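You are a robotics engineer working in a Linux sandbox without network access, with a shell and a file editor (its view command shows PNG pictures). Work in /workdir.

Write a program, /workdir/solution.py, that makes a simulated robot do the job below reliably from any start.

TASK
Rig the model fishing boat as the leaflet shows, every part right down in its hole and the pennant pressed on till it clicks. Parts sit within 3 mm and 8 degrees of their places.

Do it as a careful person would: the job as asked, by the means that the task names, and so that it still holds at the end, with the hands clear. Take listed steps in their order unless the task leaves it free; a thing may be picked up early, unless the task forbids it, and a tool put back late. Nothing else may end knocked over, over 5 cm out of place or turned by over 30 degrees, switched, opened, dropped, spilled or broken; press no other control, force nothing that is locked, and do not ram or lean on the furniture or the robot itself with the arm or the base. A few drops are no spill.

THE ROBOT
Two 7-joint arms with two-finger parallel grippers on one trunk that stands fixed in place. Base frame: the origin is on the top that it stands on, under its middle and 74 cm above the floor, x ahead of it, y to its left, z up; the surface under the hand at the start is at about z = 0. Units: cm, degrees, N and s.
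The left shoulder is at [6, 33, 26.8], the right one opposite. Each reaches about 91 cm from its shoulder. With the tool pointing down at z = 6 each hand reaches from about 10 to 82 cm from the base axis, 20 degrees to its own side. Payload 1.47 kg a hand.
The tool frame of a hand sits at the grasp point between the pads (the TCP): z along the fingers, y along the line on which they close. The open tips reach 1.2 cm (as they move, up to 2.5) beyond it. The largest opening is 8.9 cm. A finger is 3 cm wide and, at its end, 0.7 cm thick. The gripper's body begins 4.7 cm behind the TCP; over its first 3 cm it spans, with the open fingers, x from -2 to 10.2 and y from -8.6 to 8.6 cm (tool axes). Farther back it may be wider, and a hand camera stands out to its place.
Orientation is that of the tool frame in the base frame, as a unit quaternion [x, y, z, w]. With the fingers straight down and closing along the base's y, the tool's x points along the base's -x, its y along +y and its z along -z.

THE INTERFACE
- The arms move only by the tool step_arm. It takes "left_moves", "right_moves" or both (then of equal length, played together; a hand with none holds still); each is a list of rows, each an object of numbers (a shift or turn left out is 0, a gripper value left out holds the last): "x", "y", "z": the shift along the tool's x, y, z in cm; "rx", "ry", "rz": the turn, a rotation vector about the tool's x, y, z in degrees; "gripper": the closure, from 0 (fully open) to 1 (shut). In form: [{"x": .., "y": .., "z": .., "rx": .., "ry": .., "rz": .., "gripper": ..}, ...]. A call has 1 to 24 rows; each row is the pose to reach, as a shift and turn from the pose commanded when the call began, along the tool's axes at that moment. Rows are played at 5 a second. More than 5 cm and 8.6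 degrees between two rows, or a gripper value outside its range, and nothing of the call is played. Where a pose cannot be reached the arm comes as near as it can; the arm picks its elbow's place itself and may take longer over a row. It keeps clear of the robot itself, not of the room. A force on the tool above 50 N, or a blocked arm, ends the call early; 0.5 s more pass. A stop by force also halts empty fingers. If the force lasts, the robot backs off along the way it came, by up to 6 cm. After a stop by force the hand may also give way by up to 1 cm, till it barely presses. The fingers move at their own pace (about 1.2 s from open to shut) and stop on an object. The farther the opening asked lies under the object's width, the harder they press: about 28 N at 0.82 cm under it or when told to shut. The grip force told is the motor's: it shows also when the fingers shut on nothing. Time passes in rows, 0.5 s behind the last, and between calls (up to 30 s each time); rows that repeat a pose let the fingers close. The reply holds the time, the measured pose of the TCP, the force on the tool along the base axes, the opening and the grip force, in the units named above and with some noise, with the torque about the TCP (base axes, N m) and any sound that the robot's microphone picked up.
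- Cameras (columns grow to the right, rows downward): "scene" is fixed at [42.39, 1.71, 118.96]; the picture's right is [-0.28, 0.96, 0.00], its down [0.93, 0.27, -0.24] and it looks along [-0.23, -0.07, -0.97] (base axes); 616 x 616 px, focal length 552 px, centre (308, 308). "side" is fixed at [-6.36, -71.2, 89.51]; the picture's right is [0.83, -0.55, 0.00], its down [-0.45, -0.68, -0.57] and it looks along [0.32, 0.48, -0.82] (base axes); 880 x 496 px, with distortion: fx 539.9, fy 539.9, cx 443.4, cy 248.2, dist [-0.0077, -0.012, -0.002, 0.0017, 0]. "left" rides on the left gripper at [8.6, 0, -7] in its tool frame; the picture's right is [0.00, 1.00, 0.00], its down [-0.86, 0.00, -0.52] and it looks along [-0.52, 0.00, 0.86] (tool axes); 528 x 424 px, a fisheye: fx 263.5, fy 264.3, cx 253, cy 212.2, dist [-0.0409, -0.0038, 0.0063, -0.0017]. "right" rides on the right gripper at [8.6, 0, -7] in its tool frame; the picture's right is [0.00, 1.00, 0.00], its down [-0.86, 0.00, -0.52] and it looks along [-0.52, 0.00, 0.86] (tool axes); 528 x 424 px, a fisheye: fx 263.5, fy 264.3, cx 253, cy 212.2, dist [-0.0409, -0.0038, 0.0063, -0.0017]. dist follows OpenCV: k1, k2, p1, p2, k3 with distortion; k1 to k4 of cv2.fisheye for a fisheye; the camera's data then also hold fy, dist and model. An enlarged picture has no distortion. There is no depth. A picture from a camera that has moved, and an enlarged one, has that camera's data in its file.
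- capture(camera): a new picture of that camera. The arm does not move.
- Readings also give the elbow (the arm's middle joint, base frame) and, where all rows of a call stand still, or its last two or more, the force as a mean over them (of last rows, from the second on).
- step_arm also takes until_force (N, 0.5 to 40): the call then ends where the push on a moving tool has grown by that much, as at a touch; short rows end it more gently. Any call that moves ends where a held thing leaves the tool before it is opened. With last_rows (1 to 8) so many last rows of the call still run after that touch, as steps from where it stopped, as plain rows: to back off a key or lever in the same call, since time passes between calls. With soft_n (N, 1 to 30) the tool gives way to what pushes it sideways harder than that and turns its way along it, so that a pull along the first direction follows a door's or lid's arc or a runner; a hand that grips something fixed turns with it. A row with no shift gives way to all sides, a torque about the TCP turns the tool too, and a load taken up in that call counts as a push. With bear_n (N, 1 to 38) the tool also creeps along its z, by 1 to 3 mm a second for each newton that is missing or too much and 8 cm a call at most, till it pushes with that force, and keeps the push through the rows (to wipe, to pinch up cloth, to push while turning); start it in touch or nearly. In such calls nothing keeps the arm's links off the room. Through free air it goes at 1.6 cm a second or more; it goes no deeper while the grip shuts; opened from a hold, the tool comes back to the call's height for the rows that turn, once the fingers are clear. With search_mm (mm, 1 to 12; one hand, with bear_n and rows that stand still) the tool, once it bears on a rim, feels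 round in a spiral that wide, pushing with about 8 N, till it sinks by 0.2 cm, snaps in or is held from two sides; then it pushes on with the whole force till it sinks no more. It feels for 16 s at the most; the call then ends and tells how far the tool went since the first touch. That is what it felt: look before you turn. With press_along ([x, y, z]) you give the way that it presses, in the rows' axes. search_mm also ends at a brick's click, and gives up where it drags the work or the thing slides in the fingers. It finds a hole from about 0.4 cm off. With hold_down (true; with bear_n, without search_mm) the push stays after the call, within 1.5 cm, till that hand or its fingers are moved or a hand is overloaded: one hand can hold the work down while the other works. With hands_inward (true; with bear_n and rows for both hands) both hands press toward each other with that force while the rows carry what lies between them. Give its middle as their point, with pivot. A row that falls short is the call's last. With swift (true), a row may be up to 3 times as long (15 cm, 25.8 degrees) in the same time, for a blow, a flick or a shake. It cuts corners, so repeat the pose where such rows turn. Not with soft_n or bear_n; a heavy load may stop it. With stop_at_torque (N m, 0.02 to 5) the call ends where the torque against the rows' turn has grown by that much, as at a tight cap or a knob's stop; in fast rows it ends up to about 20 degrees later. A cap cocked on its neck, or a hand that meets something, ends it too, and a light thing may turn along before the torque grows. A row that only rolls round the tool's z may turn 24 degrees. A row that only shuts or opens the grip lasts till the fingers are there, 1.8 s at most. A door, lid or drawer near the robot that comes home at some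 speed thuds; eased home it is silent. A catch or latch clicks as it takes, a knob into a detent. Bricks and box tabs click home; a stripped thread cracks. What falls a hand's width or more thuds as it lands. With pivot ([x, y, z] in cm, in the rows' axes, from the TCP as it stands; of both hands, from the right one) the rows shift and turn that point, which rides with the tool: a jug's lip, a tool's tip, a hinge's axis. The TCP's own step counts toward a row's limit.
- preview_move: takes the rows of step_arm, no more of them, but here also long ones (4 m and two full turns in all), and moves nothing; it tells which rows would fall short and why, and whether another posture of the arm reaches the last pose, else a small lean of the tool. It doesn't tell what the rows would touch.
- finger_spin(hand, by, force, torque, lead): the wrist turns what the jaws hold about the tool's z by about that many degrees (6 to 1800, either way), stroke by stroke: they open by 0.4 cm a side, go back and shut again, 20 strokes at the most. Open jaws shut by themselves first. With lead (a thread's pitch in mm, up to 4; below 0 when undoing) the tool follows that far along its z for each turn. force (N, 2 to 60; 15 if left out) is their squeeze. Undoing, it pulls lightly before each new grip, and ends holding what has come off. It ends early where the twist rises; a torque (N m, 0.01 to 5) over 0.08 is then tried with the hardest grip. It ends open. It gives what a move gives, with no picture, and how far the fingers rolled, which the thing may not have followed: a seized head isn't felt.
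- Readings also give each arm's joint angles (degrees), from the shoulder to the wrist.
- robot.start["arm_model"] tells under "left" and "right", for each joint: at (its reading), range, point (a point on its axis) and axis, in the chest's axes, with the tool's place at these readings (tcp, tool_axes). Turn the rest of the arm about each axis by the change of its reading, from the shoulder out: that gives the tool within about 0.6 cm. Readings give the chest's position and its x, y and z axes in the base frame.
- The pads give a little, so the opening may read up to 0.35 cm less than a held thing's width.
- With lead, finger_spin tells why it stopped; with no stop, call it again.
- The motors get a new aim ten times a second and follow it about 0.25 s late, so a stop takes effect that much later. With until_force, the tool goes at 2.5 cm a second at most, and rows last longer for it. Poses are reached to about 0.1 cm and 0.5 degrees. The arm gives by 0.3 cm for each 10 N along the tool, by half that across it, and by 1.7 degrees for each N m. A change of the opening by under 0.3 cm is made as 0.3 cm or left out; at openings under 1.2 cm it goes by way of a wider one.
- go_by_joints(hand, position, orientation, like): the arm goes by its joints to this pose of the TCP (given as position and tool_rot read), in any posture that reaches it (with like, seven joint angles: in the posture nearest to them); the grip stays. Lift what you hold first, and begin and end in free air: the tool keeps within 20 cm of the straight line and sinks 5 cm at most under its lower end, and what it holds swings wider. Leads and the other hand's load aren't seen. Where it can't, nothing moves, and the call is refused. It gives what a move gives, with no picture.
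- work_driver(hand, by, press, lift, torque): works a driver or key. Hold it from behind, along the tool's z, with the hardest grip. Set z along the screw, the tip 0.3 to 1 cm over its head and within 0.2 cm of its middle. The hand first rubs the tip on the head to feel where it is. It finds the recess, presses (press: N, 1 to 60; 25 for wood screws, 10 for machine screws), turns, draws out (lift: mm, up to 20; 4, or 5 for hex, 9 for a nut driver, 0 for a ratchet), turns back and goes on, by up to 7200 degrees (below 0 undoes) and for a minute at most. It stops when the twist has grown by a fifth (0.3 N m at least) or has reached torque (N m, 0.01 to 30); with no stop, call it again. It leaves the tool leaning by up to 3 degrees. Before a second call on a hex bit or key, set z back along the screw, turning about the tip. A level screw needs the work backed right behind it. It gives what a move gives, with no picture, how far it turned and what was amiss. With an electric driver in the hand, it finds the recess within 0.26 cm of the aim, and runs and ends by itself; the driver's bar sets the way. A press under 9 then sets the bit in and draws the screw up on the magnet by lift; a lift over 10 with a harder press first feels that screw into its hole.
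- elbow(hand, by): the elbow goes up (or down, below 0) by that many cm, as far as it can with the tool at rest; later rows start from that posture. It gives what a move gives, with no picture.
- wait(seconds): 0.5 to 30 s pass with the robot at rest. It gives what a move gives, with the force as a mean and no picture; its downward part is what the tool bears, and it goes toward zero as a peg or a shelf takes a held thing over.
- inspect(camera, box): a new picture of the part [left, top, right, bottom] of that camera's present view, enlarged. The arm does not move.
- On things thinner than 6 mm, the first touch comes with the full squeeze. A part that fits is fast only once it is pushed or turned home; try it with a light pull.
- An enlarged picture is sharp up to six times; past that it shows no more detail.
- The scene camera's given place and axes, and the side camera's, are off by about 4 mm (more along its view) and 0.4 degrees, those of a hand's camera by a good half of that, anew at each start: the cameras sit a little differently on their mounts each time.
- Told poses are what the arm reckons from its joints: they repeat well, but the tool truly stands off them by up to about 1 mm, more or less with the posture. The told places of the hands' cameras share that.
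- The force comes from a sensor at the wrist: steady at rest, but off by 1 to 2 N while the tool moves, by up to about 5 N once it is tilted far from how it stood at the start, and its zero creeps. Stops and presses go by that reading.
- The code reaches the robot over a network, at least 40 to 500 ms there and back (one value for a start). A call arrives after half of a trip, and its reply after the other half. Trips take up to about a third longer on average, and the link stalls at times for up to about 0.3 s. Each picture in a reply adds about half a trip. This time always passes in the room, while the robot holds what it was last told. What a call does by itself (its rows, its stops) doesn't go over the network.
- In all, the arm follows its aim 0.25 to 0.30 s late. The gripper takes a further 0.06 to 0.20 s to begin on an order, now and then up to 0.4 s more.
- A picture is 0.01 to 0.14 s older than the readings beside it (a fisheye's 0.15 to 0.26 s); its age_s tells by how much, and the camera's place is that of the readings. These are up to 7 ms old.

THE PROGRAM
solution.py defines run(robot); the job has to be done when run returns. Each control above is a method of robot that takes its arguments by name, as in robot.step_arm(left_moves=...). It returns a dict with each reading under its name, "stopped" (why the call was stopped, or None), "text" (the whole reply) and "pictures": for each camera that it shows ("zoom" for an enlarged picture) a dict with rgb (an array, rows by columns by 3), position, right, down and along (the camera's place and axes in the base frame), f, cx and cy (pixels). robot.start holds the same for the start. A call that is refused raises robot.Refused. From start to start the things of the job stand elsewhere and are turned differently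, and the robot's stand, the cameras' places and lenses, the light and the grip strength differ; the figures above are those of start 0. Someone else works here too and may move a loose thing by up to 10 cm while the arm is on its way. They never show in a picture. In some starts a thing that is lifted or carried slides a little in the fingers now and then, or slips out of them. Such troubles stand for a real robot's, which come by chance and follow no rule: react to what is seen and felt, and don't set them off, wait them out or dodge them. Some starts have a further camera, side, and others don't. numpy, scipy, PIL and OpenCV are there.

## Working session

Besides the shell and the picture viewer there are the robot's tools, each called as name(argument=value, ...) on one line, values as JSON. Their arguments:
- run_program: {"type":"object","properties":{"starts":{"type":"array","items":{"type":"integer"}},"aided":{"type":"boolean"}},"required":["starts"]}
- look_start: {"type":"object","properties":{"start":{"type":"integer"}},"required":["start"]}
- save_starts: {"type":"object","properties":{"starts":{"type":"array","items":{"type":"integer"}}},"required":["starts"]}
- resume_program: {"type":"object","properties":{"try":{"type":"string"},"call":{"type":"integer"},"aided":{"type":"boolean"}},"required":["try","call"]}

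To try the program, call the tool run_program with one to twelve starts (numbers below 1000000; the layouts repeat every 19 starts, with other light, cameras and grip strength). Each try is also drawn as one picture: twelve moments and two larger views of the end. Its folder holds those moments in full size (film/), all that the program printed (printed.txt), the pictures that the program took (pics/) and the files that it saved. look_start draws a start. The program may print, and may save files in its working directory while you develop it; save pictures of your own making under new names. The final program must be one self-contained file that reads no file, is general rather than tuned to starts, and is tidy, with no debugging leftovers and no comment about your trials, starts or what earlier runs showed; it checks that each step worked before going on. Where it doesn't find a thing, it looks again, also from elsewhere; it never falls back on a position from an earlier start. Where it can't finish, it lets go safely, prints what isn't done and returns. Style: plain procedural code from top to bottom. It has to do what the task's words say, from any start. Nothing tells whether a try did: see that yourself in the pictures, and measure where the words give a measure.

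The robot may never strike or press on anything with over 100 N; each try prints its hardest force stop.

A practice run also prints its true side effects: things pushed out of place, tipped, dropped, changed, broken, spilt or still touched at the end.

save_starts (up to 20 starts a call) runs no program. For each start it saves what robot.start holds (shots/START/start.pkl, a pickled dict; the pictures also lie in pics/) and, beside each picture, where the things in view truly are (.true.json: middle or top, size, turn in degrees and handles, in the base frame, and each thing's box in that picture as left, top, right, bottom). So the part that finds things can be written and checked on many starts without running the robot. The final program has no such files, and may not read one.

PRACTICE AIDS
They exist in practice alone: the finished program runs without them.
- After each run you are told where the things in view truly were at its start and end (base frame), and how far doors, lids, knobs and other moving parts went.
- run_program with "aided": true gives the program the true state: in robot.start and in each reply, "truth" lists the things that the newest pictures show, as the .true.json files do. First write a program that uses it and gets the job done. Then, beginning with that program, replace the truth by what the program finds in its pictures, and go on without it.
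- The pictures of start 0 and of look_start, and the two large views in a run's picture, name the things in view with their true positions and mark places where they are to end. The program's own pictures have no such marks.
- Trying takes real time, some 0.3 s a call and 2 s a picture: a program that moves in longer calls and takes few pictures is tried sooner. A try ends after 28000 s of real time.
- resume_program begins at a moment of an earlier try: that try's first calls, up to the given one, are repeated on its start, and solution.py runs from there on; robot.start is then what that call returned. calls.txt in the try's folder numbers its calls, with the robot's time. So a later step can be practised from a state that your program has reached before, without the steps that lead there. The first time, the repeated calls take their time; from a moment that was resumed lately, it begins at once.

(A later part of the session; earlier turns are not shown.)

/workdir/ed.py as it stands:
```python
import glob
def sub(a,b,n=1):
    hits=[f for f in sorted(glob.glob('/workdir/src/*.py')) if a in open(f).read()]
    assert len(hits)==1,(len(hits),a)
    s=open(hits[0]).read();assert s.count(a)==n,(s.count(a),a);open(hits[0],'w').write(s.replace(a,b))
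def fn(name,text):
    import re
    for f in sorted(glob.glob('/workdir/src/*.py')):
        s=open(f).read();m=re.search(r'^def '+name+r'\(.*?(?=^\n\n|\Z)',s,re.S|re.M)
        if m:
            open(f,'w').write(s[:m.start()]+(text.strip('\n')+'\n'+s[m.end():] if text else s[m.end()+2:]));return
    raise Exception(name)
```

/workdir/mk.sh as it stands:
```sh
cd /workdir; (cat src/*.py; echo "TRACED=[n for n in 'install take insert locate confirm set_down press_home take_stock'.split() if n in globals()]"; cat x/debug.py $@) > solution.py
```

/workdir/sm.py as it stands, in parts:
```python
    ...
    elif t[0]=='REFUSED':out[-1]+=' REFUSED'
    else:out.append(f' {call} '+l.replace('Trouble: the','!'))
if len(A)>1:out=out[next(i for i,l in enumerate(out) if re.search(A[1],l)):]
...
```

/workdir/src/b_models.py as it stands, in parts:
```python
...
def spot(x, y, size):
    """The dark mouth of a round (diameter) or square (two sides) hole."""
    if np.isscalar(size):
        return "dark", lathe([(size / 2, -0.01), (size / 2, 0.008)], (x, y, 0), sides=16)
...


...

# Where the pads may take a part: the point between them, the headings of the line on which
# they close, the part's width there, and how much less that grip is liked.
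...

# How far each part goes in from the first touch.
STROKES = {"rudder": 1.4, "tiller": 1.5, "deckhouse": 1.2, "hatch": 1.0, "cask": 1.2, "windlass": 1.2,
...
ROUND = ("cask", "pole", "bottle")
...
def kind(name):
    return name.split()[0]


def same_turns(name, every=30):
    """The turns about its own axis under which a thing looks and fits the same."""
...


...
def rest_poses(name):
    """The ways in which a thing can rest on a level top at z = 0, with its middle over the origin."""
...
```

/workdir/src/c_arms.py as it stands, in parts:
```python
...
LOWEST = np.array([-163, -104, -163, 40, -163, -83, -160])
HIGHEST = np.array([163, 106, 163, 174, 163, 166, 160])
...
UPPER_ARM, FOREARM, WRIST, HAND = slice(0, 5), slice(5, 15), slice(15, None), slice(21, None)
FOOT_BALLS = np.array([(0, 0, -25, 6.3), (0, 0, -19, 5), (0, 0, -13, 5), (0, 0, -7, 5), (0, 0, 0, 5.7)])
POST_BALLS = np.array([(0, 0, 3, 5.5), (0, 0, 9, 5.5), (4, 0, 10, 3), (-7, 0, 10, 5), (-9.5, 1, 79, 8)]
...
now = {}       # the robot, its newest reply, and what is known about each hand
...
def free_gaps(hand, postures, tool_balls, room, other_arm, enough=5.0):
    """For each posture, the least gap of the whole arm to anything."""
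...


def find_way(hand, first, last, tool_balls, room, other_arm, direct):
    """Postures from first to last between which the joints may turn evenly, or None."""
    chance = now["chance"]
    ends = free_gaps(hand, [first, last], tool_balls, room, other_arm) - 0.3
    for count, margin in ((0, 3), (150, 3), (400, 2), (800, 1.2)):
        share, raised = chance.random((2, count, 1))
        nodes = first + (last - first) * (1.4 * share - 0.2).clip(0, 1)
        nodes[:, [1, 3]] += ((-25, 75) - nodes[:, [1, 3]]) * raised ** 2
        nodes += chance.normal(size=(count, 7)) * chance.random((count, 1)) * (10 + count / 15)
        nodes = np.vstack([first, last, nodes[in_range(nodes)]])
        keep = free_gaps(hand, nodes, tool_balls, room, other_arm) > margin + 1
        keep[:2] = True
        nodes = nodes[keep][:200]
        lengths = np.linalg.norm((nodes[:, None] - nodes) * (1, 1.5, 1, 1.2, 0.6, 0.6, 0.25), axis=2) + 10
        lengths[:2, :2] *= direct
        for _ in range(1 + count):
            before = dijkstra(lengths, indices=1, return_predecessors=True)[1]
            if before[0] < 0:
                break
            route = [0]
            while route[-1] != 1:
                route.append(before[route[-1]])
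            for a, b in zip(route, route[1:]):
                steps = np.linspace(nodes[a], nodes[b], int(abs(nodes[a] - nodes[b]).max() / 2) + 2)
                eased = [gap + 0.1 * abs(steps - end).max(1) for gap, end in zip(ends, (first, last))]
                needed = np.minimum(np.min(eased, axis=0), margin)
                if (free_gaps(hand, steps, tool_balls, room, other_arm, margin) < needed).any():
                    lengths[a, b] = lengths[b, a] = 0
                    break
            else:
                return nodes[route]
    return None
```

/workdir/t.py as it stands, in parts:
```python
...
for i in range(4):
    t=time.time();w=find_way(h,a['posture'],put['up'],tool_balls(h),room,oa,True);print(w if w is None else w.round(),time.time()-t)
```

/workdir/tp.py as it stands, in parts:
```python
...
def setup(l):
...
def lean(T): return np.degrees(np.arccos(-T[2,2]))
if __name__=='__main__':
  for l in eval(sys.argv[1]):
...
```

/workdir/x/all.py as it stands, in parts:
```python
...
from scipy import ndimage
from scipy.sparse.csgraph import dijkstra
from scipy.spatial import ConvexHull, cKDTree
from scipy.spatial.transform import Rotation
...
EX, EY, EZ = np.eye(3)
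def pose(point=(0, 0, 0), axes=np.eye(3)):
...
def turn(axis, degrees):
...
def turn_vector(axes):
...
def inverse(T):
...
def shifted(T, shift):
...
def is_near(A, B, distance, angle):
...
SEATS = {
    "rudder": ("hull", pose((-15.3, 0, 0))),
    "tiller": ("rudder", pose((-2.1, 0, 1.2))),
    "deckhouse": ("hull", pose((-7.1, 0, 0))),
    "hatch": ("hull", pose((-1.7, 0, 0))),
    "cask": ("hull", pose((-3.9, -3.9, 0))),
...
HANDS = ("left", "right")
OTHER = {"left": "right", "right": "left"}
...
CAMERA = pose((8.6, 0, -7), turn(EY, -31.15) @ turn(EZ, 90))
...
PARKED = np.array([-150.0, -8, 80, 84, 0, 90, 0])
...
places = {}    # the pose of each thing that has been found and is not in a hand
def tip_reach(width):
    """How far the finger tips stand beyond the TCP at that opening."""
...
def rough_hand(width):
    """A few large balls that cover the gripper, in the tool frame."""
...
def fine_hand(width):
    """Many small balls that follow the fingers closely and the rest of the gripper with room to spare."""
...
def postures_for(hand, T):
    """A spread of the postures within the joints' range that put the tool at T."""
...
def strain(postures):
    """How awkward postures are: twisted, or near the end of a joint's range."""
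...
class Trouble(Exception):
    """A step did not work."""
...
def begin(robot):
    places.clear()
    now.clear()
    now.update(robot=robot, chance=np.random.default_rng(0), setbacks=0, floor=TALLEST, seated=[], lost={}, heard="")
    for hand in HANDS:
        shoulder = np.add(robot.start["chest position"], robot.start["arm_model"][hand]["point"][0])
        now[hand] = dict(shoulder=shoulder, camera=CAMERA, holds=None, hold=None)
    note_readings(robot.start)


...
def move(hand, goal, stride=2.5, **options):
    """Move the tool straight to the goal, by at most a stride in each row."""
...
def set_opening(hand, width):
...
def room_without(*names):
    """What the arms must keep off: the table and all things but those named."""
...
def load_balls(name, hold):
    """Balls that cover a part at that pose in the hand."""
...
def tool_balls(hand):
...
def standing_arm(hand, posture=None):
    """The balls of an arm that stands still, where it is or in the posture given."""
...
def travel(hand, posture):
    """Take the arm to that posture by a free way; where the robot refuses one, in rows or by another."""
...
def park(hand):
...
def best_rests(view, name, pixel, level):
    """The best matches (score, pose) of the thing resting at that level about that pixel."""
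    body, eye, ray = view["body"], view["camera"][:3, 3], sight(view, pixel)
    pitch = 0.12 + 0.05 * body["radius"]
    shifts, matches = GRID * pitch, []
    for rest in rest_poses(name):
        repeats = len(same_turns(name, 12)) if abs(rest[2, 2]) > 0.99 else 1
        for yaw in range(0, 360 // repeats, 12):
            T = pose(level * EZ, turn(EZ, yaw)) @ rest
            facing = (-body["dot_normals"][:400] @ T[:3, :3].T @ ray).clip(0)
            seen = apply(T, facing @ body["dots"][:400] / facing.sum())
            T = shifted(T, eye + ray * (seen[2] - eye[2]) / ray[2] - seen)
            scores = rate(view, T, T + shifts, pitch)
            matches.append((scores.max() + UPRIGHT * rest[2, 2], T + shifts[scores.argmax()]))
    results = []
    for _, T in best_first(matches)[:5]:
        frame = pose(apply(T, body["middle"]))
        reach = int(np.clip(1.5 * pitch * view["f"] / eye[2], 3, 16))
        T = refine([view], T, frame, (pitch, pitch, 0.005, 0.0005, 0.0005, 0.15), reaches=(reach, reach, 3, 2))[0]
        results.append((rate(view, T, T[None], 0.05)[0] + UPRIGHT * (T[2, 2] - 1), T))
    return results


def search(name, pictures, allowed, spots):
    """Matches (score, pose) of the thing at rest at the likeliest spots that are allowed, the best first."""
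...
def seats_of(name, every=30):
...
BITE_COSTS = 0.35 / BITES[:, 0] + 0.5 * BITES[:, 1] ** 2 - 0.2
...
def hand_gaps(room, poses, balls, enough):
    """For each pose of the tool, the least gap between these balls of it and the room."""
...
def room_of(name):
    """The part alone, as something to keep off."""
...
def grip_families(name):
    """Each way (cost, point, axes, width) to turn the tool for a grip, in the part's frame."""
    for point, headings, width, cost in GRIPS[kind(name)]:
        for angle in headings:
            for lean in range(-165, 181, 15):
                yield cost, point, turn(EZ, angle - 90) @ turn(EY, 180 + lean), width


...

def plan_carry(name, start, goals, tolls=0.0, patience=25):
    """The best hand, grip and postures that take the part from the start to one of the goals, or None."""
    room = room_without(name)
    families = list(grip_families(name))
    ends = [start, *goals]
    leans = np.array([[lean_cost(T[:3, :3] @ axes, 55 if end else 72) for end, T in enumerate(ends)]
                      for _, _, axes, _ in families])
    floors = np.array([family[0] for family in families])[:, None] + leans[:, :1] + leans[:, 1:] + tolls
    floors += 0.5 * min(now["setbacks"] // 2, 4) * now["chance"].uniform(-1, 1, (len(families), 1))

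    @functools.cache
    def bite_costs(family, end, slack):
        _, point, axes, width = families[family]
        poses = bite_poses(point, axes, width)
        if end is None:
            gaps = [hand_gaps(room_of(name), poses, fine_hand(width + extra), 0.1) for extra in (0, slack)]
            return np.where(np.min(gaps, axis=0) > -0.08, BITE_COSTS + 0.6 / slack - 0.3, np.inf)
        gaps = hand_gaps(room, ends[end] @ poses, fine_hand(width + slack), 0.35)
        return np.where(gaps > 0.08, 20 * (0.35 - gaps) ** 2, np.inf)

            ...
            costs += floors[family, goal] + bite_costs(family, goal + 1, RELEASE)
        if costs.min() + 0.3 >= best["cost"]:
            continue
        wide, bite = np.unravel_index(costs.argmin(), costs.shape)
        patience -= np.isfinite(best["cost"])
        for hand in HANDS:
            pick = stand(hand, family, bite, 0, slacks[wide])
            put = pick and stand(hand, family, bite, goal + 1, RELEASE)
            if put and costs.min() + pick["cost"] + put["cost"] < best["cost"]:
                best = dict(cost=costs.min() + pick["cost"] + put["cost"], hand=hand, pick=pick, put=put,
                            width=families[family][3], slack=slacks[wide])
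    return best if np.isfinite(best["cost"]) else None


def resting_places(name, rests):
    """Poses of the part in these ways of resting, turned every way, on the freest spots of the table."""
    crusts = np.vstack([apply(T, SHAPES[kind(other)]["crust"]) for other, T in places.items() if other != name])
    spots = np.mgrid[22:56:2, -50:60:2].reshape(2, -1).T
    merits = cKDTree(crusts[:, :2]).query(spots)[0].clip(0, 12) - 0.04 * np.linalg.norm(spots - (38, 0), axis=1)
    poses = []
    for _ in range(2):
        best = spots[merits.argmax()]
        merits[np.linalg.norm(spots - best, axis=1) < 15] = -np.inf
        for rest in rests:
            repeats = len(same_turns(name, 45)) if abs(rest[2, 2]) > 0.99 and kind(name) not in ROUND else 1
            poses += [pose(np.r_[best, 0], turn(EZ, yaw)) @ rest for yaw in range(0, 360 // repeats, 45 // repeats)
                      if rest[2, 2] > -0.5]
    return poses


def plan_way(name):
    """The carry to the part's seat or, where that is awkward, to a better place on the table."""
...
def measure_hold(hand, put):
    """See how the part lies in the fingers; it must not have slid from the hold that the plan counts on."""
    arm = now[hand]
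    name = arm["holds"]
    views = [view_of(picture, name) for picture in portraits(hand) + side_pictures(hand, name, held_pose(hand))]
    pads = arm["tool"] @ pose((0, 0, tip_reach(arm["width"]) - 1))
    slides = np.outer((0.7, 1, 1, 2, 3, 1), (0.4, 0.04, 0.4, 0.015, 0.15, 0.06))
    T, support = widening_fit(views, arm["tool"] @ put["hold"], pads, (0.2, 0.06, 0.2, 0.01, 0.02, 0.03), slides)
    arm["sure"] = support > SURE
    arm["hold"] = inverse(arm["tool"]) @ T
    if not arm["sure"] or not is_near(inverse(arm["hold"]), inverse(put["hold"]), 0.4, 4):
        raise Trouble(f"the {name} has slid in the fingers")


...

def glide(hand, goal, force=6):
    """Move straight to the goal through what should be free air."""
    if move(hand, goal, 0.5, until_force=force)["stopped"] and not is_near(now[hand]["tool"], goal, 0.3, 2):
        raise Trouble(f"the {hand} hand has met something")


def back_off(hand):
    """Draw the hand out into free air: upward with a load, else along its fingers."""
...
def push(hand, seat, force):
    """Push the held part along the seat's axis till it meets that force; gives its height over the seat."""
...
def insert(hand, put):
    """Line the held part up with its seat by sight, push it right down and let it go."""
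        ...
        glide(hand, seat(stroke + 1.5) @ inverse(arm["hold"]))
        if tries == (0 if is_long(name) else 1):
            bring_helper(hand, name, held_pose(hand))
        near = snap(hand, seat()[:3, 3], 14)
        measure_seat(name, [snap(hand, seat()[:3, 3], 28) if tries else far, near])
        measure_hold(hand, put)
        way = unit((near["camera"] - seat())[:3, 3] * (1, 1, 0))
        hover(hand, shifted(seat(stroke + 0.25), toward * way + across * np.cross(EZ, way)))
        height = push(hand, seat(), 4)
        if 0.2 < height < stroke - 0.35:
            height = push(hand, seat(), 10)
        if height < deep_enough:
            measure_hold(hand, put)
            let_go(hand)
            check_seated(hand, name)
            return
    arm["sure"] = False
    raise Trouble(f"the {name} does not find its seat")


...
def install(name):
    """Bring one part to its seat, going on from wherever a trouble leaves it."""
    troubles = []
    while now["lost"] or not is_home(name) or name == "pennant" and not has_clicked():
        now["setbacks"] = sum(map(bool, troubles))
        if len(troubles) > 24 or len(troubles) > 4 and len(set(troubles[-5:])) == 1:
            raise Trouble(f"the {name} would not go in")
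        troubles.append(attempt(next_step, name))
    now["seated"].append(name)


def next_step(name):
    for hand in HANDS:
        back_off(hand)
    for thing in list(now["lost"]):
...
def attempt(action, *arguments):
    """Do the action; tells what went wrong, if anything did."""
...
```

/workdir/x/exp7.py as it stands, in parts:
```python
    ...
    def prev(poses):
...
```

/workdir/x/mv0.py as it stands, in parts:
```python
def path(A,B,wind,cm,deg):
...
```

```bash
cd /workdir && cat > t2.py <<'E'
from ed import *
sub("FOOT_BALLS = np.array([(0, 0, -25, 6.3), (0, 0, -19, 5), (0, 0, -13, 5), (0, 0, -7, 5), (0, 0, 0, 5.7)])",
    "FOOT_BALLS = np.array([(0, 0, -25, 7), (0, 0, -19, 5.7), (0, 0, -13, 5.7), (0, 0, -7, 6.3), (0, 0, 0, 7.7)])")
sub("from scipy.sparse.csgraph import dijkstra\n","")
fn('find_way','''
def find_way(hand, first, last, tool_balls, room, other_arm, direct):
    """Postures from first to last between which the joints may turn evenly, or None.

    Ways are grown from both ends toward ever wilder postures until two meet; then corners are cut.
    """
    chance, weights = now["chance"], np.array([1, 1.5, 1, 1.2, 0.6, 0.6, 0.25])
    ends = free_gaps(hand, [first, last], tool_balls, room, other_arm) - 0.3

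    def free_share(a, b):
        steps = np.linspace(a, b, int(abs(a - b).max() / 2) + 2)
        eased = np.min([gap + 0.1 * abs(steps - end).max(1) for gap, end in zip(ends, (first, last))], axis=0)
        free = free_gaps(hand, steps, tool_balls, room, other_arm, margin) >= np.minimum(eased, margin)
        return 1 if free.all() else 0.8 * free.argmin() / len(steps)

    margin, trees = 3.0, [[[first]], [[last]]]
    if direct and free_share(first, last) == 1:
        return [first, last]
    for count in range(800):
        margin = np.interp(count, (100, 500), (3, 1.2))
        target = first + (last - first) * np.clip(chance.uniform(-0.2, 1.2), 0, 1)
        target[1::2] += ((-25, 50, 0) - target[1::2]) * chance.random() * min(0.3 + count / 30, 1)
        target = np.clip(target + chance.normal(size=7) * chance.random() * min(10 + count / 3, 60), LOWEST, HIGHEST)
        for tree in trees[::(-1) ** count]:
            way = min(tree, key=lambda way: np.linalg.norm((way[-1] - target) * weights))
            share = free_share(way[-1], target)
            target = way[-1] + share * (target - way[-1])
            tree.append(way + [target])
        if share == 1:
            break
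    else:
        return None
    way = trees[0][-1] + trees[1][-1][-2::-1]
    for _ in range(12 * len(way)):
        corner = chance.integers(1, len(way) - 1)
        before, here, after = way[corner - 1:corner + 2]
        nearer = chance.dirichlet((1, 3, 1)) @ (before, here, after)
        if len(way) > 3 and free_share(before, after) == 1:
            del way[corner]
        elif direct and free_share(before, nearer) == 1 == free_share(nearer, after):
            way[corner] = nearer
    return way
''')
E
cp src/c_arms.py x/c_arms_prm.py; python3 t2.py; python3 t.py | tail -22
```

```text
[2, 24, 32, 36, 40, 45, 53]
[105.  -25.5  44.2 161.2   0.9  66.7 -32.4] [[-0.83 -0.11  0.54 -5.43]
 [-0.1   0.99  0.06 19.14]
 [-0.54  0.   -0.84  9.3 ]
 [ 0.    0.    0.    1.  ]] rudder [-144.2   -5.5   76.7   84.2   -2.7   90.     2.1]
[5.] [6.05]
[ 93.76  65.53 -97.15 138.52  24.49 140.86 134.62] [3.82]
[ 5.   3.5  0.9 -1.6 -3.7 -4.  -3.  -5.  -5.6 -3.4 -1.1 -1.6 -2.2 -2.6 -2.8 -3.  -2.8 -2.5 -2.4 -2.5 -2.4 -2.  -1.3 -0.8 -0.2  0.6  1.5  2.4  3.2  3.8]Traceback (most recent call last):
  File "/workdir/t.py", line 12, in <module>
    t=time.time();w=find_way(h,a['posture'],put['up'],tool_balls(h),room,oa,True);print(w if w is None else w.round(),time.time()-t)
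                                                                                                            ^^^^^^^
AttributeError: 'list' object has no attribute 'round'. Did you mean: 'count'?
```

```bash
cd /workdir && sed -i 's/w.round()/np.round(w)/' t.py && python3 t.py | tail -n +9; cat > x/tw.py <<'E'
import sys;sys.path.insert(0,'/workdir')
from tp import *
import re,dev
from scipy.sparse.csgraph import dijkstra
dev.dijkstra=dijkstra
exec(re.search(r'^def find_way.*',open('x/c_arms_prm.py').read(),re.S|re.M)[0].replace('find_way','old_way'),dev.__dict__)
W=np.array([1, 1.5, 1, 1.2, 0.6, 0.6, 0.25])
for l in eval(sys.argv[1]):
    setup(l);R=[];prev={h:PARKED for h in HANDS}
    for n,(on,seat) in SEATS.items():
        p=plan_carry(n,places[n],seats_of(n),patience=3)
        if p:
            h=p['hand'];oa=standing_arm(OTHER[h],PARKED);B=rough_hand(p['width']+1)
            for a,b,balls,room in((prev[h],p['pick']['back'],B,room_without()),(p['pick']['up'],p['put']['up'],np.vstack([B,load_balls(n,p['put']['hold'])]),room_without(n)),(p['put']['back'],PARKED,B,room_without())):
                r=[]
                for f in(dev.old_way,find_way):
                    t=time.time();w=f(h,a,b,balls,room,oa,True)
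                    r+=[time.time()-t,*((np.nan,np.nan) if w is None else (len(w),np.linalg.norm(np.diff(w,axis=0)*W,axis=1).sum()/np.linalg.norm((a-b)*W)))]
                if r[1]!=2:R.append(r)
            prev[h]=p['put']['back']
        places[n]=places[on]@seat
    R=np.array(R);print(l,len(R),np.nanmean(R,0),np.nanmax(R,0),np.isnan(R).sum(0)[[1,4]],flush=True)
E
python3 x/tw.py "[0,2,10]" > v/o1.txt & python3 x/tw.py "[1,5,15]"; wait; cat v/o1.txt
```

```text
[[105. -26.  44. 161.   1.  67. -32.]
 [101. -21.  28.  88.   4.  31. -14.]
 [ 98. -17.  16.  63.   6.  23.   1.]
 [ 95.  -3. -19.  66.  -2.  50.  56.]
 [101.  33. -58. 116.   9. 112.  97.]
 [ 94.  66. -97. 139.  24. 141. 135.]] 10.253040790557861
[[ 105.  -26.   44.  161.    1.   67.  -32.]
 [ 106.  -24.   18.   61.    1.   -2.   -1.]
 [  91.   32.  -87.  106.   22.   78.  117.]
 [  90.   52. -105.  128.   24.  110.  133.]
 [  94.   66.  -97.  139.   24.  141.  135.]] 14.635213613510132
[[105. -26.  44. 161.   1.  67. -32.]
 [ 99. -28.  28. 101.  12.  37. -14.]
 [ 99. -34.  21.  83.  11.  34.  -2.]
 [ 85. -54. -18.  64.   5.  46.  55.]
 [ 94.  66. -97. 139.  24. 141. 135.]] 9.384886741638184
[[105. -26.  44. 161.   1.  67. -32.]
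 [102. -32.  22.  81. -10.  26.  -2.]
 [ 97. -30.   5.  79. -10.  28.  14.]
 [ 98.  40. -92. 111.  15. 103. 119.]
 [ 94.  66. -97. 139.  24. 141. 135.]] 9.362453937530518
1 17 [0.52 3.12 1.06 1.22 3.24 1.08] [4.95 4.   1.21 6.44 5.   1.43] [0 0]
5 9 [0.11 3.   1.03 0.63 3.   1.02] [0.22 3.   1.07 1.72 3.   1.05] [0 0]
15 13 [0.22 3.08 1.04 0.93 3.08 1.04] [1.25 4.   1.12 5.67 4.   1.15] [0 0]
0 16 [0.28 3.12 1.07 1.25 3.25 1.06] [2.72 4.   1.52 3.61 5.   1.47] [0 0]
2 11 [0.17 3.   1.05 1.28 3.27 1.02] [0.37 3.   1.17 4.07 5.   1.14] [0 0]
10 17 [0.1  3.06 1.06 1.08 3.18 1.08] [0.36 4.   1.28 4.38 6.   1.61] [0 0]
```

```bash
cd /workdir && cat > t2.py <<'E'
from ed import *
s=open('src/c_arms.py').read()
a=s.index("    for _ in range(12 * len(way)):");b=s.index("    return way\n")
s=s[:a]+'''    for corner in range(len(way) - 2, 0, -1):
        if len(way) > 3 and free_share(way[corner - 1], way[corner + 1]) == 1:
            del way[corner]
'''+s[b:]
open('src/c_arms.py','w').write(s)
E
python3 t2.py; python3 t.py | tail -n +9 | grep ']]'; python3 x/tw.py "[0,2,10]" > v/o1.txt & python3 x/tw.py "[1,5,15]"; wait; cat v/o1.txt
```

```text
 [ 94.  66. -97. 139.  24. 141. 135.]] 7.306459188461304
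 [  94.   66.  -97.  139.   24.  141.  135.]] 1.0417027473449707
 [ 94.  66. -97. 139.  24. 141. 135.]] 3.9751017093658447
 [  94.   66.  -97.  139.   24.  141.  135.]] 1.187730073928833
1 17 [0.53 3.12 1.05 1.06 3.06 1.31] [ 5.16  4.    1.16 11.35  4.    2.08] [0 1]
5 9 [0.16 3.   1.03 0.28 3.   1.34] [0.35 3.   1.11 1.9  3.   1.97] [0 0]
15 13 [0.35 3.   1.05 0.62 3.31 1.26] [2.79 3.   1.18 4.04 6.   1.85] [0 0]
0 16 [0.46 3.   1.06 0.83 3.25 1.44] [3.88 3.   1.45 4.89 5.   1.95] [0 0]
2 11 [0.17 3.   1.04 0.69 3.36 1.34] [0.39 3.   1.12 4.09 4.   2.49] [0 0]
10 17 [0.1  3.   1.07 0.41 3.18 1.62] [0.27 3.   1.24 1.56 5.   3.99] [0 0]
```

```bash
cd /workdir && cp src/c_arms.py x/c_arms_rrt.py && cp x/c_arms_prm.py src/c_arms.py && cat > t2.py <<'E'
from ed import *
sub("FOOT_BALLS = np.array([(0, 0, -25, 6.3), (0, 0, -19, 5), (0, 0, -13, 5), (0, 0, -7, 5), (0, 0, 0, 5.7)])",
    "FOOT_BALLS = np.array([(0, 0, -25, 7), (0, 0, -19, 5.7), (0, 0, -13, 5.7), (0, 0, -7, 6.3), (0, 0, 0, 7.7)])")
sub("from scipy.spatial import Conv","from scipy.sparse.csgraph import dijkstra\nfrom scipy.spatial import Conv")
sub("nodes[:, [1, 3]] += ((-25, 75) - nodes[:, [1, 3]]) * raised ** 2","nodes[:, 1::2] += ((-25, 50, 0) - nodes[:, 1::2]) * raised ** 2")
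sub('''                    lengths[a, b] = lengths[b, a] = 0
                    break
''','''                    lengths[a, b] = lengths[b, a] = 0
                    lengths[[a, b]] *= 1.03
                    lengths[:, [a, b]] *= 1.03
                    break
''')
E
python3 t2.py; python3 t.py | tail -n +9 | grep ']]\|None'; python3 x/tw.py "[0,2,10]" > v/o1.txt & python3 x/tw.py "[1,5,15]"; wait; cat v/o1.txt
```

```text
 [ 94.  66. -97. 139.  24. 141. 135.]] 9.790941953659058
 [ 94.  66. -97. 139.  24. 141. 135.]] 13.8538236618042
 [ 94.  66. -97. 139.  24. 141. 135.]] 19.2436363697052
 [ 94.  66. -97. 139.  24. 141. 135.]] 18.88388991355896
1 17 [0.65 3.12 1.05 0.26 3.18 1.06] [6.92 4.   1.16 1.62 4.   1.2 ] [0 0]
5 9 [0.13 3.   1.03 0.12 3.   1.05] [0.22 3.   1.06 0.28 3.   1.15] [0 0]
15 13 [0.33 3.   1.03 0.11 3.15 1.06] [3.02 3.   1.09 0.61 4.   1.21] [0 0]
0 16 [0.39 3.19 1.05 0.14 3.19 1.05] [3.48 4.   1.22 0.68 4.   1.35] [0 0]
2 11 [0.18 3.   1.04 0.09 3.36 1.03] [0.44 3.   1.15 0.23 5.   1.07] [0 0]
10 17 [0.09 3.   1.09 0.09 3.06 1.09] [0.25 3.   1.34 0.49 4.   1.47] [0 0]
```

```bash
cd /workdir && sed -i 's/\*= 1.03/*= 1.08/' src/c_arms.py; python3 t.py | tail -n +9 | grep ']]\|None'; python3 x/tw.py "[0,2,10]" > v/o1.txt & python3 x/tw.py "[1,5,15]"; wait; cat v/o1.txt
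```

```text
 [  94.   66.  -97.  139.   24.  141.  135.]] 4.124077558517456
 [  94.   66.  -97.  139.   24.  141.  135.]] 1.468174695968628
 [  94.   66.  -97.  139.   24.  141.  135.]] 5.3750221729278564
 [  94.   66.  -97.  139.   24.  141.  135.]] 4.550133943557739
1 17 [0.63 3.12 1.05 0.16 3.41 1.07] [6.91 4.   1.16 0.98 4.   1.2 ] [0 0]
5 9 [0.11 3.   1.03 0.09 3.56 1.06] [0.23 3.   1.06 0.24 4.   1.15] [0 0]
15 13 [0.32 3.   1.03 0.09 3.38 1.06] [2.86 3.   1.09 0.39 4.   1.21] [0 0]
0 16 [0.34 3.19 1.05 0.13 3.44 1.06] [2.97 4.   1.22 0.7  5.   1.3 ] [0 0]
2 11 [0.22 3.   1.04 0.09 3.64 1.04] [0.58 3.   1.15 0.18 5.   1.1 ] [0 0]
10 17 [0.11 3.   1.09 0.11 3.41 1.1 ] [0.28 3.   1.34 0.62 4.   1.47] [0 0]
```

```bash
cd /workdir && cat > t2.py <<'E'
from ed import *
s=open('src/b_models.py').read()
a=s.index("# Where the pads may take a part");b=s.index("# How far each part goes in")
s=s[:a]+'''
def headings(*angles):
    return [turn(EZ, angle - 90) for angle in angles]


# Where the pads may take a part: the point between them, the turns that give the line on which
# they close, the part's width there, and how much less that grip is liked.
ACROSS, LENGTHWISE, ANY_WAY = headings(90, 270), headings(0, 180), headings(*range(0, 360, 30))
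END_TO_END = [turn(EX, 90), turn(EX, -90)]
GRIPS = {
    "rudder": [((-0.9, 0, 0.95), ACROSS, 1.2, 0), ((-1.1, 0, 0.9), LENGTHWISE, 3.4, 1)],
    "tiller": [((0, 0, 0.95), ACROSS, 1.8, 0), ((0, 0, 0.65), END_TO_END, 1.3, 1),
               *[((2.05, y, 0.7), LENGTHWISE, 5.9, 2) for y in (-0.35, 0.35)]],
    "deckhouse": [((0, 0, 2.4), LENGTHWISE, 3.6, 0), ((0, 0, 2.4), ACROSS, 4, 0), ((0, 0, 0.7), END_TO_END, 3.8, 1)],
    "hatch": [((0, 0, 0.95), LENGTHWISE, 3.6, 0), ((0, 0, 0.95), ACROSS, 4, 0), ((0, 0, 0.25), END_TO_END, 2.5, 1)],
    "cask": [((0, 0, 1.4), ANY_WAY, 1.87, 0), ((0, 0, 0.6), END_TO_END, 3.6, 1)],
    "windlass": [((0, 0, 1.4), ACROSS, 3, 0), ((0, 0, 1.4), LENGTHWISE, 1.2, 0), ((0, 0, 0.3), END_TO_END, 3, 1)],
    "mizzen": [((0, 0, 10), ACROSS, 0.7, 0), ((0, 0, 12.6), ANY_WAY, 0.67, 0.4), ((0, 0, 2.5), ANY_WAY, 0.77, 2)],
    "mainsail": [((0, 0, 15.8), ACROSS, 0.88, 0), ((0, 0, 17), ANY_WAY, 0.87, 0.3), ((0, 0, 2.5), ANY_WAY, 0.97, 2)],
    "jib": [((0, 0, 0.95), ACROSS, 1.4, 0), ((0, 0, 6.6), ACROSS, 0.2, 0),
            *[((0, y, z), LENGTHWISE, 2.8, 2) for y in (-0.6, 0.6) for z in (0.7, 1.2)]],
    "pole": [((0, 0, z), ANY_WAY, width, cost)
             for z, width, cost in ((12.8, 0.72, 0), (14.8, 0.7, 0.3), (8, 0.75, 2), (3, 0.79, 2))],
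    "pennant": [((0, 0, 1.3), ACROSS, 1.29, 0), ((0, 0, 1.3), headings(60, 120, 240, 300), 1.29, 0.5),
                ((0, 0, 1), END_TO_END, 1.95, 1), *[((-1.48, y, 1), LENGTHWISE, 4.25, 2) for y in (-0.2, 0.2)]]}

'''+s[b:]
open('src/b_models.py','w').write(s)
sub('''    for point, headings, width, cost in GRIPS[kind(name)]:
        for angle in headings:
            for lean in range(-165, 181, 15):
                yield cost, point, turn(EZ, angle - 90) @ turn(EY, 180 + lean), width''','''    for point, lines, width, cost in GRIPS[kind(name)]:
        for line in lines:
            for lean in range(-165, 181, 15):
                yield cost, point, line @ turn(EY, 180 + lean), width''')
sub('''    floors += 0.5 * min(now["setbacks"] // 2, 4) * now["chance"].uniform(-1, 1, (len(families), 1))
''','')
sub('''        if end is None:
            gaps = [hand_gaps(room_of(name), poses, fine_hand(width + extra), 0.1) for extra in (0, slack)]
            return np.where(np.min(gaps, axis=0) > -0.08, BITE_COSTS + 0.6 / slack - 0.3, np.inf)
        gaps = hand_gaps(room, ends[end] @ poses, fine_hand(width + slack), 0.35)
''','''        shut, opened = fine_hand(width), fine_hand(width + slack)
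        if end is None:
            gaps = hand_gaps(room_of(name), poses, np.vstack([shut + (0, 0, 0.2, 0), opened]), 0.1)
            return np.where(gaps > -0.08, BITE_COSTS + 0.6 / slack - 0.3, np.inf)
        gaps = hand_gaps(room, ends[end] @ poses, np.vstack([shut[shut[:, 2] > 1.5], opened]), 0.35)
''')
sub('''            if put and costs.min() + pick["cost"] + put["cost"] < best["cost"]:
                best = dict(cost=costs.min() + pick["cost"] + put["cost"], hand=hand, pick=pick, put=put,
                            width=families[family][3], slack=slacks[wide])
''','''            cost = costs.min() + sum(end["cost"] + repeats(hand, end) for end in (pick, put)) if put else np.inf
            if cost < best["cost"]:
                best = dict(cost=cost, hand=hand, pick=pick, put=put, width=families[family][3], slack=slacks[wide])
''')
sub('''def plan_carry(''','''def repeats(hand, end):
    """How many steps with this part have ended short of its seat with the tool about as at this end of a carry."""
    return sum(is_near(end["part"] @ inverse(end["hold"]), T, 12, 25) for T in now[hand]["tried"])


def plan_carry(''')
sub('''            repeats = len(same_turns(name, 45)) if abs(rest[2, 2]) > 0.99 and kind(name) not in ROUND else 1
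            poses += [pose(np.r_[best, 0], turn(EZ, yaw)) @ rest for yaw in range(0, 360 // repeats, 45 // repeats)''','''            twins = len(same_turns(name, 45)) if abs(rest[2, 2]) > 0.99 and kind(name) not in ROUND else 1
            poses += [pose(np.r_[best, 0], turn(EZ, yaw)) @ rest for yaw in range(0, 360 // twins, 45 // twins)''')
sub('''        repeats = len(same_turns(name, 12)) if abs(rest[2, 2]) > 0.99 else 1
        for yaw in range(0, 360 // repeats, 12):''','''        twins = len(same_turns(name, 12)) if abs(rest[2, 2]) > 0.99 else 1
        for yaw in range(0, 360 // twins, 12):''')
sub("setbacks=0, ","")
sub("camera=CAMERA, holds=None, hold=None)","camera=CAMERA, holds=None, hold=None, tried=[])")
sub('''        now["setbacks"] = sum(map(bool, troubles))
''','')
sub('''        troubles.append(attempt(next_step, name))
    now["seated"].append(name)
''','''        troubles.append(attempt(next_step, name))
        for hand in HANDS:
            now[hand]["tried"].append(now[hand]["tool"])
    for hand in HANDS:
        now[hand]["tried"].clear()
    now["seated"].append(name)
''')
fn('glide','''
def glide(hand, goal, force=6):
    """Move straight to the goal through what should be free air."""
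    stopped = move(hand, goal, 0.5, until_force=force)["stopped"]
    if not is_near(now[hand]["tool"], goal, 0.3, 2):
        raise Trouble(f"the {hand} hand has met something" if stopped else f"the {hand} hand has fallen short")
''')
sub('''        height = push(hand, seat(), 4)
        if 0.2 < height < stroke - 0.35:
            height = push(hand, seat(), 10)
''','''        height = push(hand, seat(), 8)
        if 0.2 < height < stroke - 0.35:
            height = push(hand, seat(), 11)
''')
E
python3 t2.py; cat > x/tl.py <<'E'
import sys;sys.path.insert(0,'/workdir')
from tp import *
def chain(n,steps=5):
    s=''
    for h in HANDS:now[h]['tried']=[]
    for i in range(steps):
        try:p=plan_way(n)
        except Trouble: return s+' NONE'
        H=inverse(p['pick']['hold']);T=p['put']['part']
        s+=f" [{p['hand'][0]} {p['cost']:.1f} {lean(p['pick']['part']@H):.0f}/{lean(T@H):.0f} w{p['width']}]"
        if T[2,3]>7.5:return s+' ok'
        s+=f" u{T[2,2]:.1f}";places[n]=T;now[p['hand']]['tried'].append(T@H)
    return s+' LOOP'
if __name__=='__main__':
  for n in eval(sys.argv[1]):
    setup(4)
    for m in list(SEATS)[:list(SEATS).index(n)]:places[m]=seats_of(m)[0]
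    for r in rest_poses(n):
        t=time.time();spot=resting_places(n,[pose()])[0];places[n]=spot@pose(axes=turn(EZ,70))@r
        print(n,r[2,:3].round(1),chain(n),f'{time.time()-t:.0f}s',flush=True)
E
timeout 570 python3 x/tl.py "['rudder','tiller','deckhouse','hatch','cask','windlass']" > v/o1.txt 2>&1 & timeout 570 python3 x/tl.py "['jib','pennant','pole 1','mizzen','mainsail']"; wait; cat v/o1.txt
```

```text
jib [-0.1  1.  -0.1]  [l 18.9 11/11 w2.8] u-0.1 [l 18.9 6/6 w2.8] u-0.1 [l 19.0 11/11 w2.8] u-0.1 [l 19.3 6/6 w2.8] u-0.1 [l 19.2 11/11 w2.8] u-0.1 LOOP 56s
jib [-0.1 -1.  -0.1]  [l 18.4 20/20 w2.8] u-0.1 [l 19.1 11/11 w2.8] u-0.1 [l 18.7 20/20 w2.8] u-0.1 [l 19.2 11/11 w2.8] u-0.1 [l 18.5 20/20 w2.8] u-0.1 LOOP 54s
pennant [ 0.2 -1.   0. ]  [l 18.3 9/9 w1.95] u0.0 [l 18.3 6/6 w1.95] u0.0 [l 18.5 9/9 w1.95] u0.0 [l 18.3 6/6 w1.95] u0.0 [l 18.5 9/9 w1.95] u0.0 LOOP 36s
pennant [0.2 1.  0. ]  [l 18.4 9/9 w1.95] u0.0 [l 18.3 6/6 w1.95] u0.0 [l 18.4 9/9 w1.95] u0.0 [l 18.9 6/6 w1.95] u0.0 [l 18.8 9/9 w1.95] u0.0 LOOP 38s
pennant [ 0.3 -0.1  0.9]  [l 0.8 5/15 w1.29] ok 0s
pennant [ 0.3 -0.  -1. ]  NONE 6s
pole 1 [-0. -1. -0.]  [l 7.6 1/90 w0.79] ok 24s
mizzen [ 0.  1. -0.]  [l 19.3 3/3 w0.77] u-0.0 [l 19.1 3/3 w0.77] u-0.0 [l 19.5 3/3 w0.77] u-0.0 [l 19.5 3/3 w0.77] u-0.0 [l 19.9 3/3 w0.77] u-0.0 LOOP 93s
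mizzen [ 0. -1. -0.]  [l 19.1 3/3 w0.77] u-0.0 [l 19.1 3/3 w0.77] u-0.0 [l 20.1 3/3 w0.77] u-0.0 [l 19.6 3/3 w0.77] u-0.0 [l 19.4 3/3 w0.77] u-0.0 LOOP 97s
mainsail [ 0. -1. -0.]  [l 18.7 3/3 w0.97] u-0.0 [l 19.5 3/3 w0.97] u-0.0 [l 19.6 3/3 w0.87] u-0.0 [l 18.9 3/3 w0.97] u-0.0 [l 19.0 3/3 w0.97] u-0.0 LOOP 147s
rudder [-0.  -1.   0.1]  [l 17.9 3/3 w3.4] u0.1 [l 18.5 3/3 w3.4] u0.1 [l 18.1 3/3 w3.4] u0.1 [l 18.1 3/3 w3.4] u0.1 [l 17.8 3/3 w3.4] u0.1 LOOP 49s
rudder [-0.   1.   0.1]  [l 17.7 3/3 w3.4] u0.1 [l 18.1 3/3 w3.4] u0.1 [l 18.2 3/3 w3.4] u0.1 [l 18.6 3/3 w3.4] u0.1 [l 17.8 3/3 w3.4] u0.1 LOOP 45s
rudder [-0.9 -0.   0.3]  [l 4.2 11/11 w1.2] u0.3 [l 2.5 56/15 w1.2] ok 11s
rudder [ 1.  -0.  -0.3]  [l 16.6 12/12 w1.2] u-0.3 [l 16.6 18/18 w1.2] u-0.3 [l 16.5 12/12 w1.2] u-0.3 [l 16.5 18/18 w1.2] u-0.3 [l 17.4 12/12 w1.2] u-0.3 LOOP 53s
tiller [-0. -0.  1.]  [l 1.1 1/0 w1.8] ok 0s
tiller [-0. -0. -1.]  NONE 13s
tiller [-0.1  1.   0. ]  [l 7.9 8/90 w5.9] ok 12s
tiller [-0.1 -1.   0. ]  [l 16.9 7/7 w1.3] u0.0 [l 17.4 8/8 w1.3] u0.0 [l 17.4 7/7 w1.3] u0.0 [l 17.1 8/8 w1.3] u0.0 [l 17.2 7/7 w1.3] u0.0 LOOP 60s
tiller [ 1. -0.  0.]  [l 6.0 75/15 w1.8] ok 11s
deckhouse [-0. -0. -1.]  NONE 11s
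deckhouse [-1.  -0.   0.1]  [l 3.0 25/60 w4] ok 0s
deckhouse [-0.   1.   0.1]  [l 2.4 25/60 w3.6] ok 0s
deckhouse [-0.8  0.   0.6]  [l 1.3 39/15 w4] ok 0s
deckhouse [-0.   0.8  0.6]  [l 1.1 9/45 w3.6] ok 0s
deckhouse [0. 0. 1.]  [l 0.4 15/15 w4] ok 0s
hatch [-0. -0. -1.]  NONE 23s
hatch [0. 0. 1.]  [l 1.2 0/0 w4] ok 1s
hatch [ 0.9 -0.   0.4]  [l 3.1 22/45 w4] ok 1s
hatch [ 1. -0.  0.]  [l 4.7 0/23 w4] u0.4 [l 3.0 22/45 w4] ok 25s
hatch [-0.   0.9  0.4]  [l 3.9 22/45 w3.6] u1.0 [l 1.2 0/0 w4] ok 24s
hatch [-0.  1.  0.]  [l 4.8 30/60 w3.6] u1.0 [l 1.2 0/0 w4] ok 24s
cask [-0. -1.  0.]  [l 5.5 75/15 w1.87] ok 25s
cask [-0. -0. -1.]  NONE 24s
cask [0. 0. 1.]  [l 0.8 15/15 w1.87] ok 1s
windlass [ 1.  -0.  -0.1]  [l 17.9 11/11 w3] u-0.1 [l 18.1 4/4 w3] u-0.1 [l 18.2 11/11 w3] u-0.1 [l 18.2 4/4 w3] u-0.1 [l 18.5 11/11 w3] u-0.1 LOOP 51s
windlass [-0. -0. -1.]  NONE 9s
windlass [0. 0. 1.]  [l 0.7 0/0 w3] ok 0s
windlass [-0.  -0.8  0.6]  [l 1.7 55/0 w1.2] ok 0s
windlass [-0.  -1.  -0.2]  [l 4.5 4/50 w1.2] u0.6 [l 1.6 55/0 w1.2] ok 8s
```

```bash
cd /workdir && cat > x/exp8.py <<'E'
def _run(robot):
    begin(robot); R = robot._r
    now["floor"] = 27.0
    places.update({"post": pose(), **{"foot " + hand: pose(now[hand]["shoulder"] * (1, 1, 0)) for hand in HANDS}})
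    def prev(hand, poses):
        ways = inverse(now[hand]["tool"]) @ np.array(poses)
        rows = np.hstack([ways[:, :3, 3], turn_vector(ways[:, :3, :3])]).tolist()
        return R.preview_move(**{hand + "_moves": [dict(zip(("x", "y", "z", "rx", "ry", "rz"), row)) for row in rows]})["text"]
    def to(hand, T):
        P = postures_for(hand, T); P = P[free_gaps(hand, P, tool_balls(hand), room_without(), standing_arm(OTHER[hand])) > 3]
        travel(hand, P[strain(P).argmin()])
    import re
    c = np.array([40., 0, 42])
    park("right")
    set_opening("left", 1.0)
    A = pose(c, turn(EX, 90) @ turn(EZ, 90)) @ pose(-tip_reach(1) * EZ)
    to("left", A)
    for w in (3.0, 5.8):
      set_opening("right", w)
      for ang in (180, 135, 90):
        for roll in (0, 90, 180):
            ax = turn(EX, 90 + ang) @ turn(EZ, -90 + roll)
            tip = pose(c, ax) @ pose(-tip_reach(w) * EZ)
            try: to("right", tip @ pose(-22 * EZ))
            except Exception as e: print("@ no", ang, roll); continue
            s = f"@ w{w} ang{ang} roll{roll}"
            for off in ((0, 0, 0), (3, 0, 0), (6, 0, 0), (9, 0, 0), (0, -3, 0), (0, 0, -3), (0, 0, -6)):
                t = prev("right", [shifted(tip @ pose(-22 * EZ), off), shifted(tip, off)])
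                m = re.search(r"row 2: ([^;]*); short by ([\d.]+)", t)
                s += f" | {m[1][-5:]} {m[2]}" if m else " | " + t[:12]
            print(s)
E
sh mk.sh x/exp8.py
```

```text
(no output)
```

run_program(starts=[14])

```text
start 14: the program ran to its end; ended at 64 s after 104 calls; force stops 0; side effects: none; picture: runs/026_start14/film.png
truly, at the start (base frame, cm): model boat hull middle [34.6, 12.4, 4.0], turned 97.0 degrees; red mainsail middle [33.6, 51.1, 11.1], turned -63.0 degrees; white jib middle [28.4, 49.1, 8.8], turned -63.0 degrees; yellow mizzen sail middle [24.9, 43.9, 8.2], turned -63.0 degrees; fishing pole middle [15.8, 49.6, 9.8], turned -63.0 degrees; fishing pole middle [20.6, 52.1, 9.8], turned -63.0 degrees; deckhouse middle [48.7, -17.8, 1.9], turned -76.0 degrees; hatch cover middle [34.6, -12.2, 1.2], turned 73.0 degrees; windlass middle [45.8, -5.5, 1.6], turned 45.0 degrees; little cask middle [16.6, -31.6, 0.9], turned 90.0 degrees; rudder middle [20.6, 40.2, 5.1], turned -63.0 degrees; tiller middle [23.4, -21.7, 3.1], turned -89.0 degrees; blue pennant middle [23.5, -28.6, 3.4], turned -89.0 degrees; leaflet middle [60.7, 8.8, 13.3], turned -94.0 degrees; fittings rack middle [30.4, -25.0, 1.7], turned -89.0 degrees; brown gift bottle middle [30.5, -39.5, 8.3], turned -88.0 degrees
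truly, at the end (base frame, cm): model boat hull middle [34.6, 12.4, 4.0], turned 97.0 degrees; red mainsail middle [33.6, 51.1, 11.1], turned -63.0 degrees; white jib middle [28.4, 49.1, 8.8], turned -63.0 degrees; yellow mizzen sail middle [24.9, 43.9, 8.2], turned -63.0 degrees; fishing pole middle [15.8, 49.6, 9.8], turned -63.0 degrees; fishing pole middle [20.6, 52.1, 9.8], turned -63.0 degrees; deckhouse middle [48.7, -17.8, 1.9], turned -76.0 degrees; hatch cover middle [34.6, -12.2, 1.2], turned 73.0 degrees; windlass middle [45.8, -5.5, 1.6], turned 45.0 degrees; little cask middle [16.6, -31.6, 0.9], turned 90.0 degrees; rudder middle [20.6, 40.2, 5.1], turned -63.0 degrees; tiller middle [23.4, -21.7, 3.1], turned -89.0 degrees; blue pennant middle [23.5, -28.6, 3.4], turned -89.0 degrees; leaflet middle [60.7, 8.8, 13.3], turned -94.0 degrees
```

```bash
cd /workdir && grep -v '^  #' runs/026_start14/printed.txt | grep . | cut -c1-200 | head -40
```

```text
@ w3.0 ang180 roll0 | every row is | every row is | every row is | every row is | every row is | every row is | every row is
@ w3.0 ang180 roll90 | every row is | every row is | every row is | every row is | every row is | every row is | every row is
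@ w3.0 ang180 roll180 | every row is | every row is | every row is | every row is | every row is | every row is | every row is
@ w3.0 ang135 roll0 | every row is | every row is | every row is | every row is | every row is | every row is | every row is
@ w3.0 ang135 roll90 | every row is | every row is | every row is | every row is | every row is | every row is | every row is
@ w3.0 ang135 roll180 | every row is | every row is | every row is | every row is | every row is | every row is | every row is
@ no 90 0
@ no 90 90
@ no 90 180
@ w5.8 ang180 roll0 | every row is | every row is | every row is | every row is | every row is | every row is | every row is
@ w5.8 ang180 roll90 | every row is | every row is | every row is | every row is | every row is | every row is | every row is
@ w5.8 ang180 roll180 | every row is | every row is | every row is | every row is | every row is | every row is | every row is
@ w5.8 ang135 roll0 | every row is | every row is | every row is | every row is | every row is | every row is | every row is
@ w5.8 ang135 roll90 | every row is | every row is | every row is | every row is | every row is | every row is | every row is
@ w5.8 ang135 roll180 | every row is | every row is | every row is | every row is | every row is | every row is | every row is
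@ no 90 0
@ no 90 90
@ no 90 180
END 47s cpu 1 
```

```bash
cd /workdir && for d in runs/01[1-9]_* runs/02[0-3]_*; do n=$(grep -c '^> take ' $d/printed.txt); s=$(grep -B1 'has slipped out\|has slid' $d/printed.txt | grep -v '^--' | grep -v '  fit' | sed 's/Trouble: the//; s/ F\[.*//; s/ in the fingers//' | tr -s ' \n' ' ' | cut -c1-200); m=$(grep -c 'has moved\|not where' $d/printed.txt); echo "${d:5} n=$n m=$m $s"; done
```

```text
011_start9 n=2 m=2 
012_start0 n=1 m=0 
012_start1 n=1 m=0 
012_start12 n=1 m=0 
012_start15 n=1 m=0 
012_start3 n=1 m=0 
012_start4 n=1 m=0 
012_start7 n=1 m=0 
012_start9 n=1 m=0 
013_start15 n=17 m=8  #238 t582 go_b r [25.32, 13.31, 19.74] Trying again: the windlass has slipped out 
013_start4 n=16 m=10 
013_start7 n=15 m=6 
013_start9 n=4 m=0 
014_start4 n=0 m=0 
015_start4 n=0 m=0 
016_start4 n=0 m=0 
017_start1 n=6 m=0 
017_start4 n=6 m=0 
017_start7 n=8 m=0 
018_start4 n=0 m=0 
019_start1 n=2 m=1  rudder has slid. 
019_start4 n=7 m=0  deckhouse has slid. deckhouse has slid. 
019_start7 n=4 m=2  tiller has slid. 
020_start1 n=9 m=0  windlass has slid. windlass has slid. 
020_start4 n=4 m=5 
020_start7 n=24 m=1  jib has slid. jib has slid. jib has slid. jib has slid. #673 t1643 step r [42.28, -4.62, 6.04] jib has slipped out. jib has slid. 
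021_start1 n=0 m=0 
022_start1 n=0 m=0 
023_start38 n=12 m=0  jib has slid. jib has slid. pennant has slid. pennant has slid. 
023_start39 n=2 m=0  rudder has slid. #40 t97 step l [13.91, 22.4, 14.66] rudder has slipped out. 
023_start40 n=1 m=0 
023_start42 n=13 m=0 
023_start43 n=2 m=0 
023_start44 n=12 m=0 
023_start45 n=19 m=1  jib has slid. jib has slid. 
023_start47 n=12 m=0 
023_start48 n=8 m=0  cask has slid. 
023_start49 n=14 m=0  #79 t191 step l [23.57, -31.83, 12.99] deckhouse has slipped out. deckhouse has slid. 
023_start52 n=12 m=1 
023_start53 n=12 m=0  rudder has slid. jib has slid. pole 2 has slid. 
```

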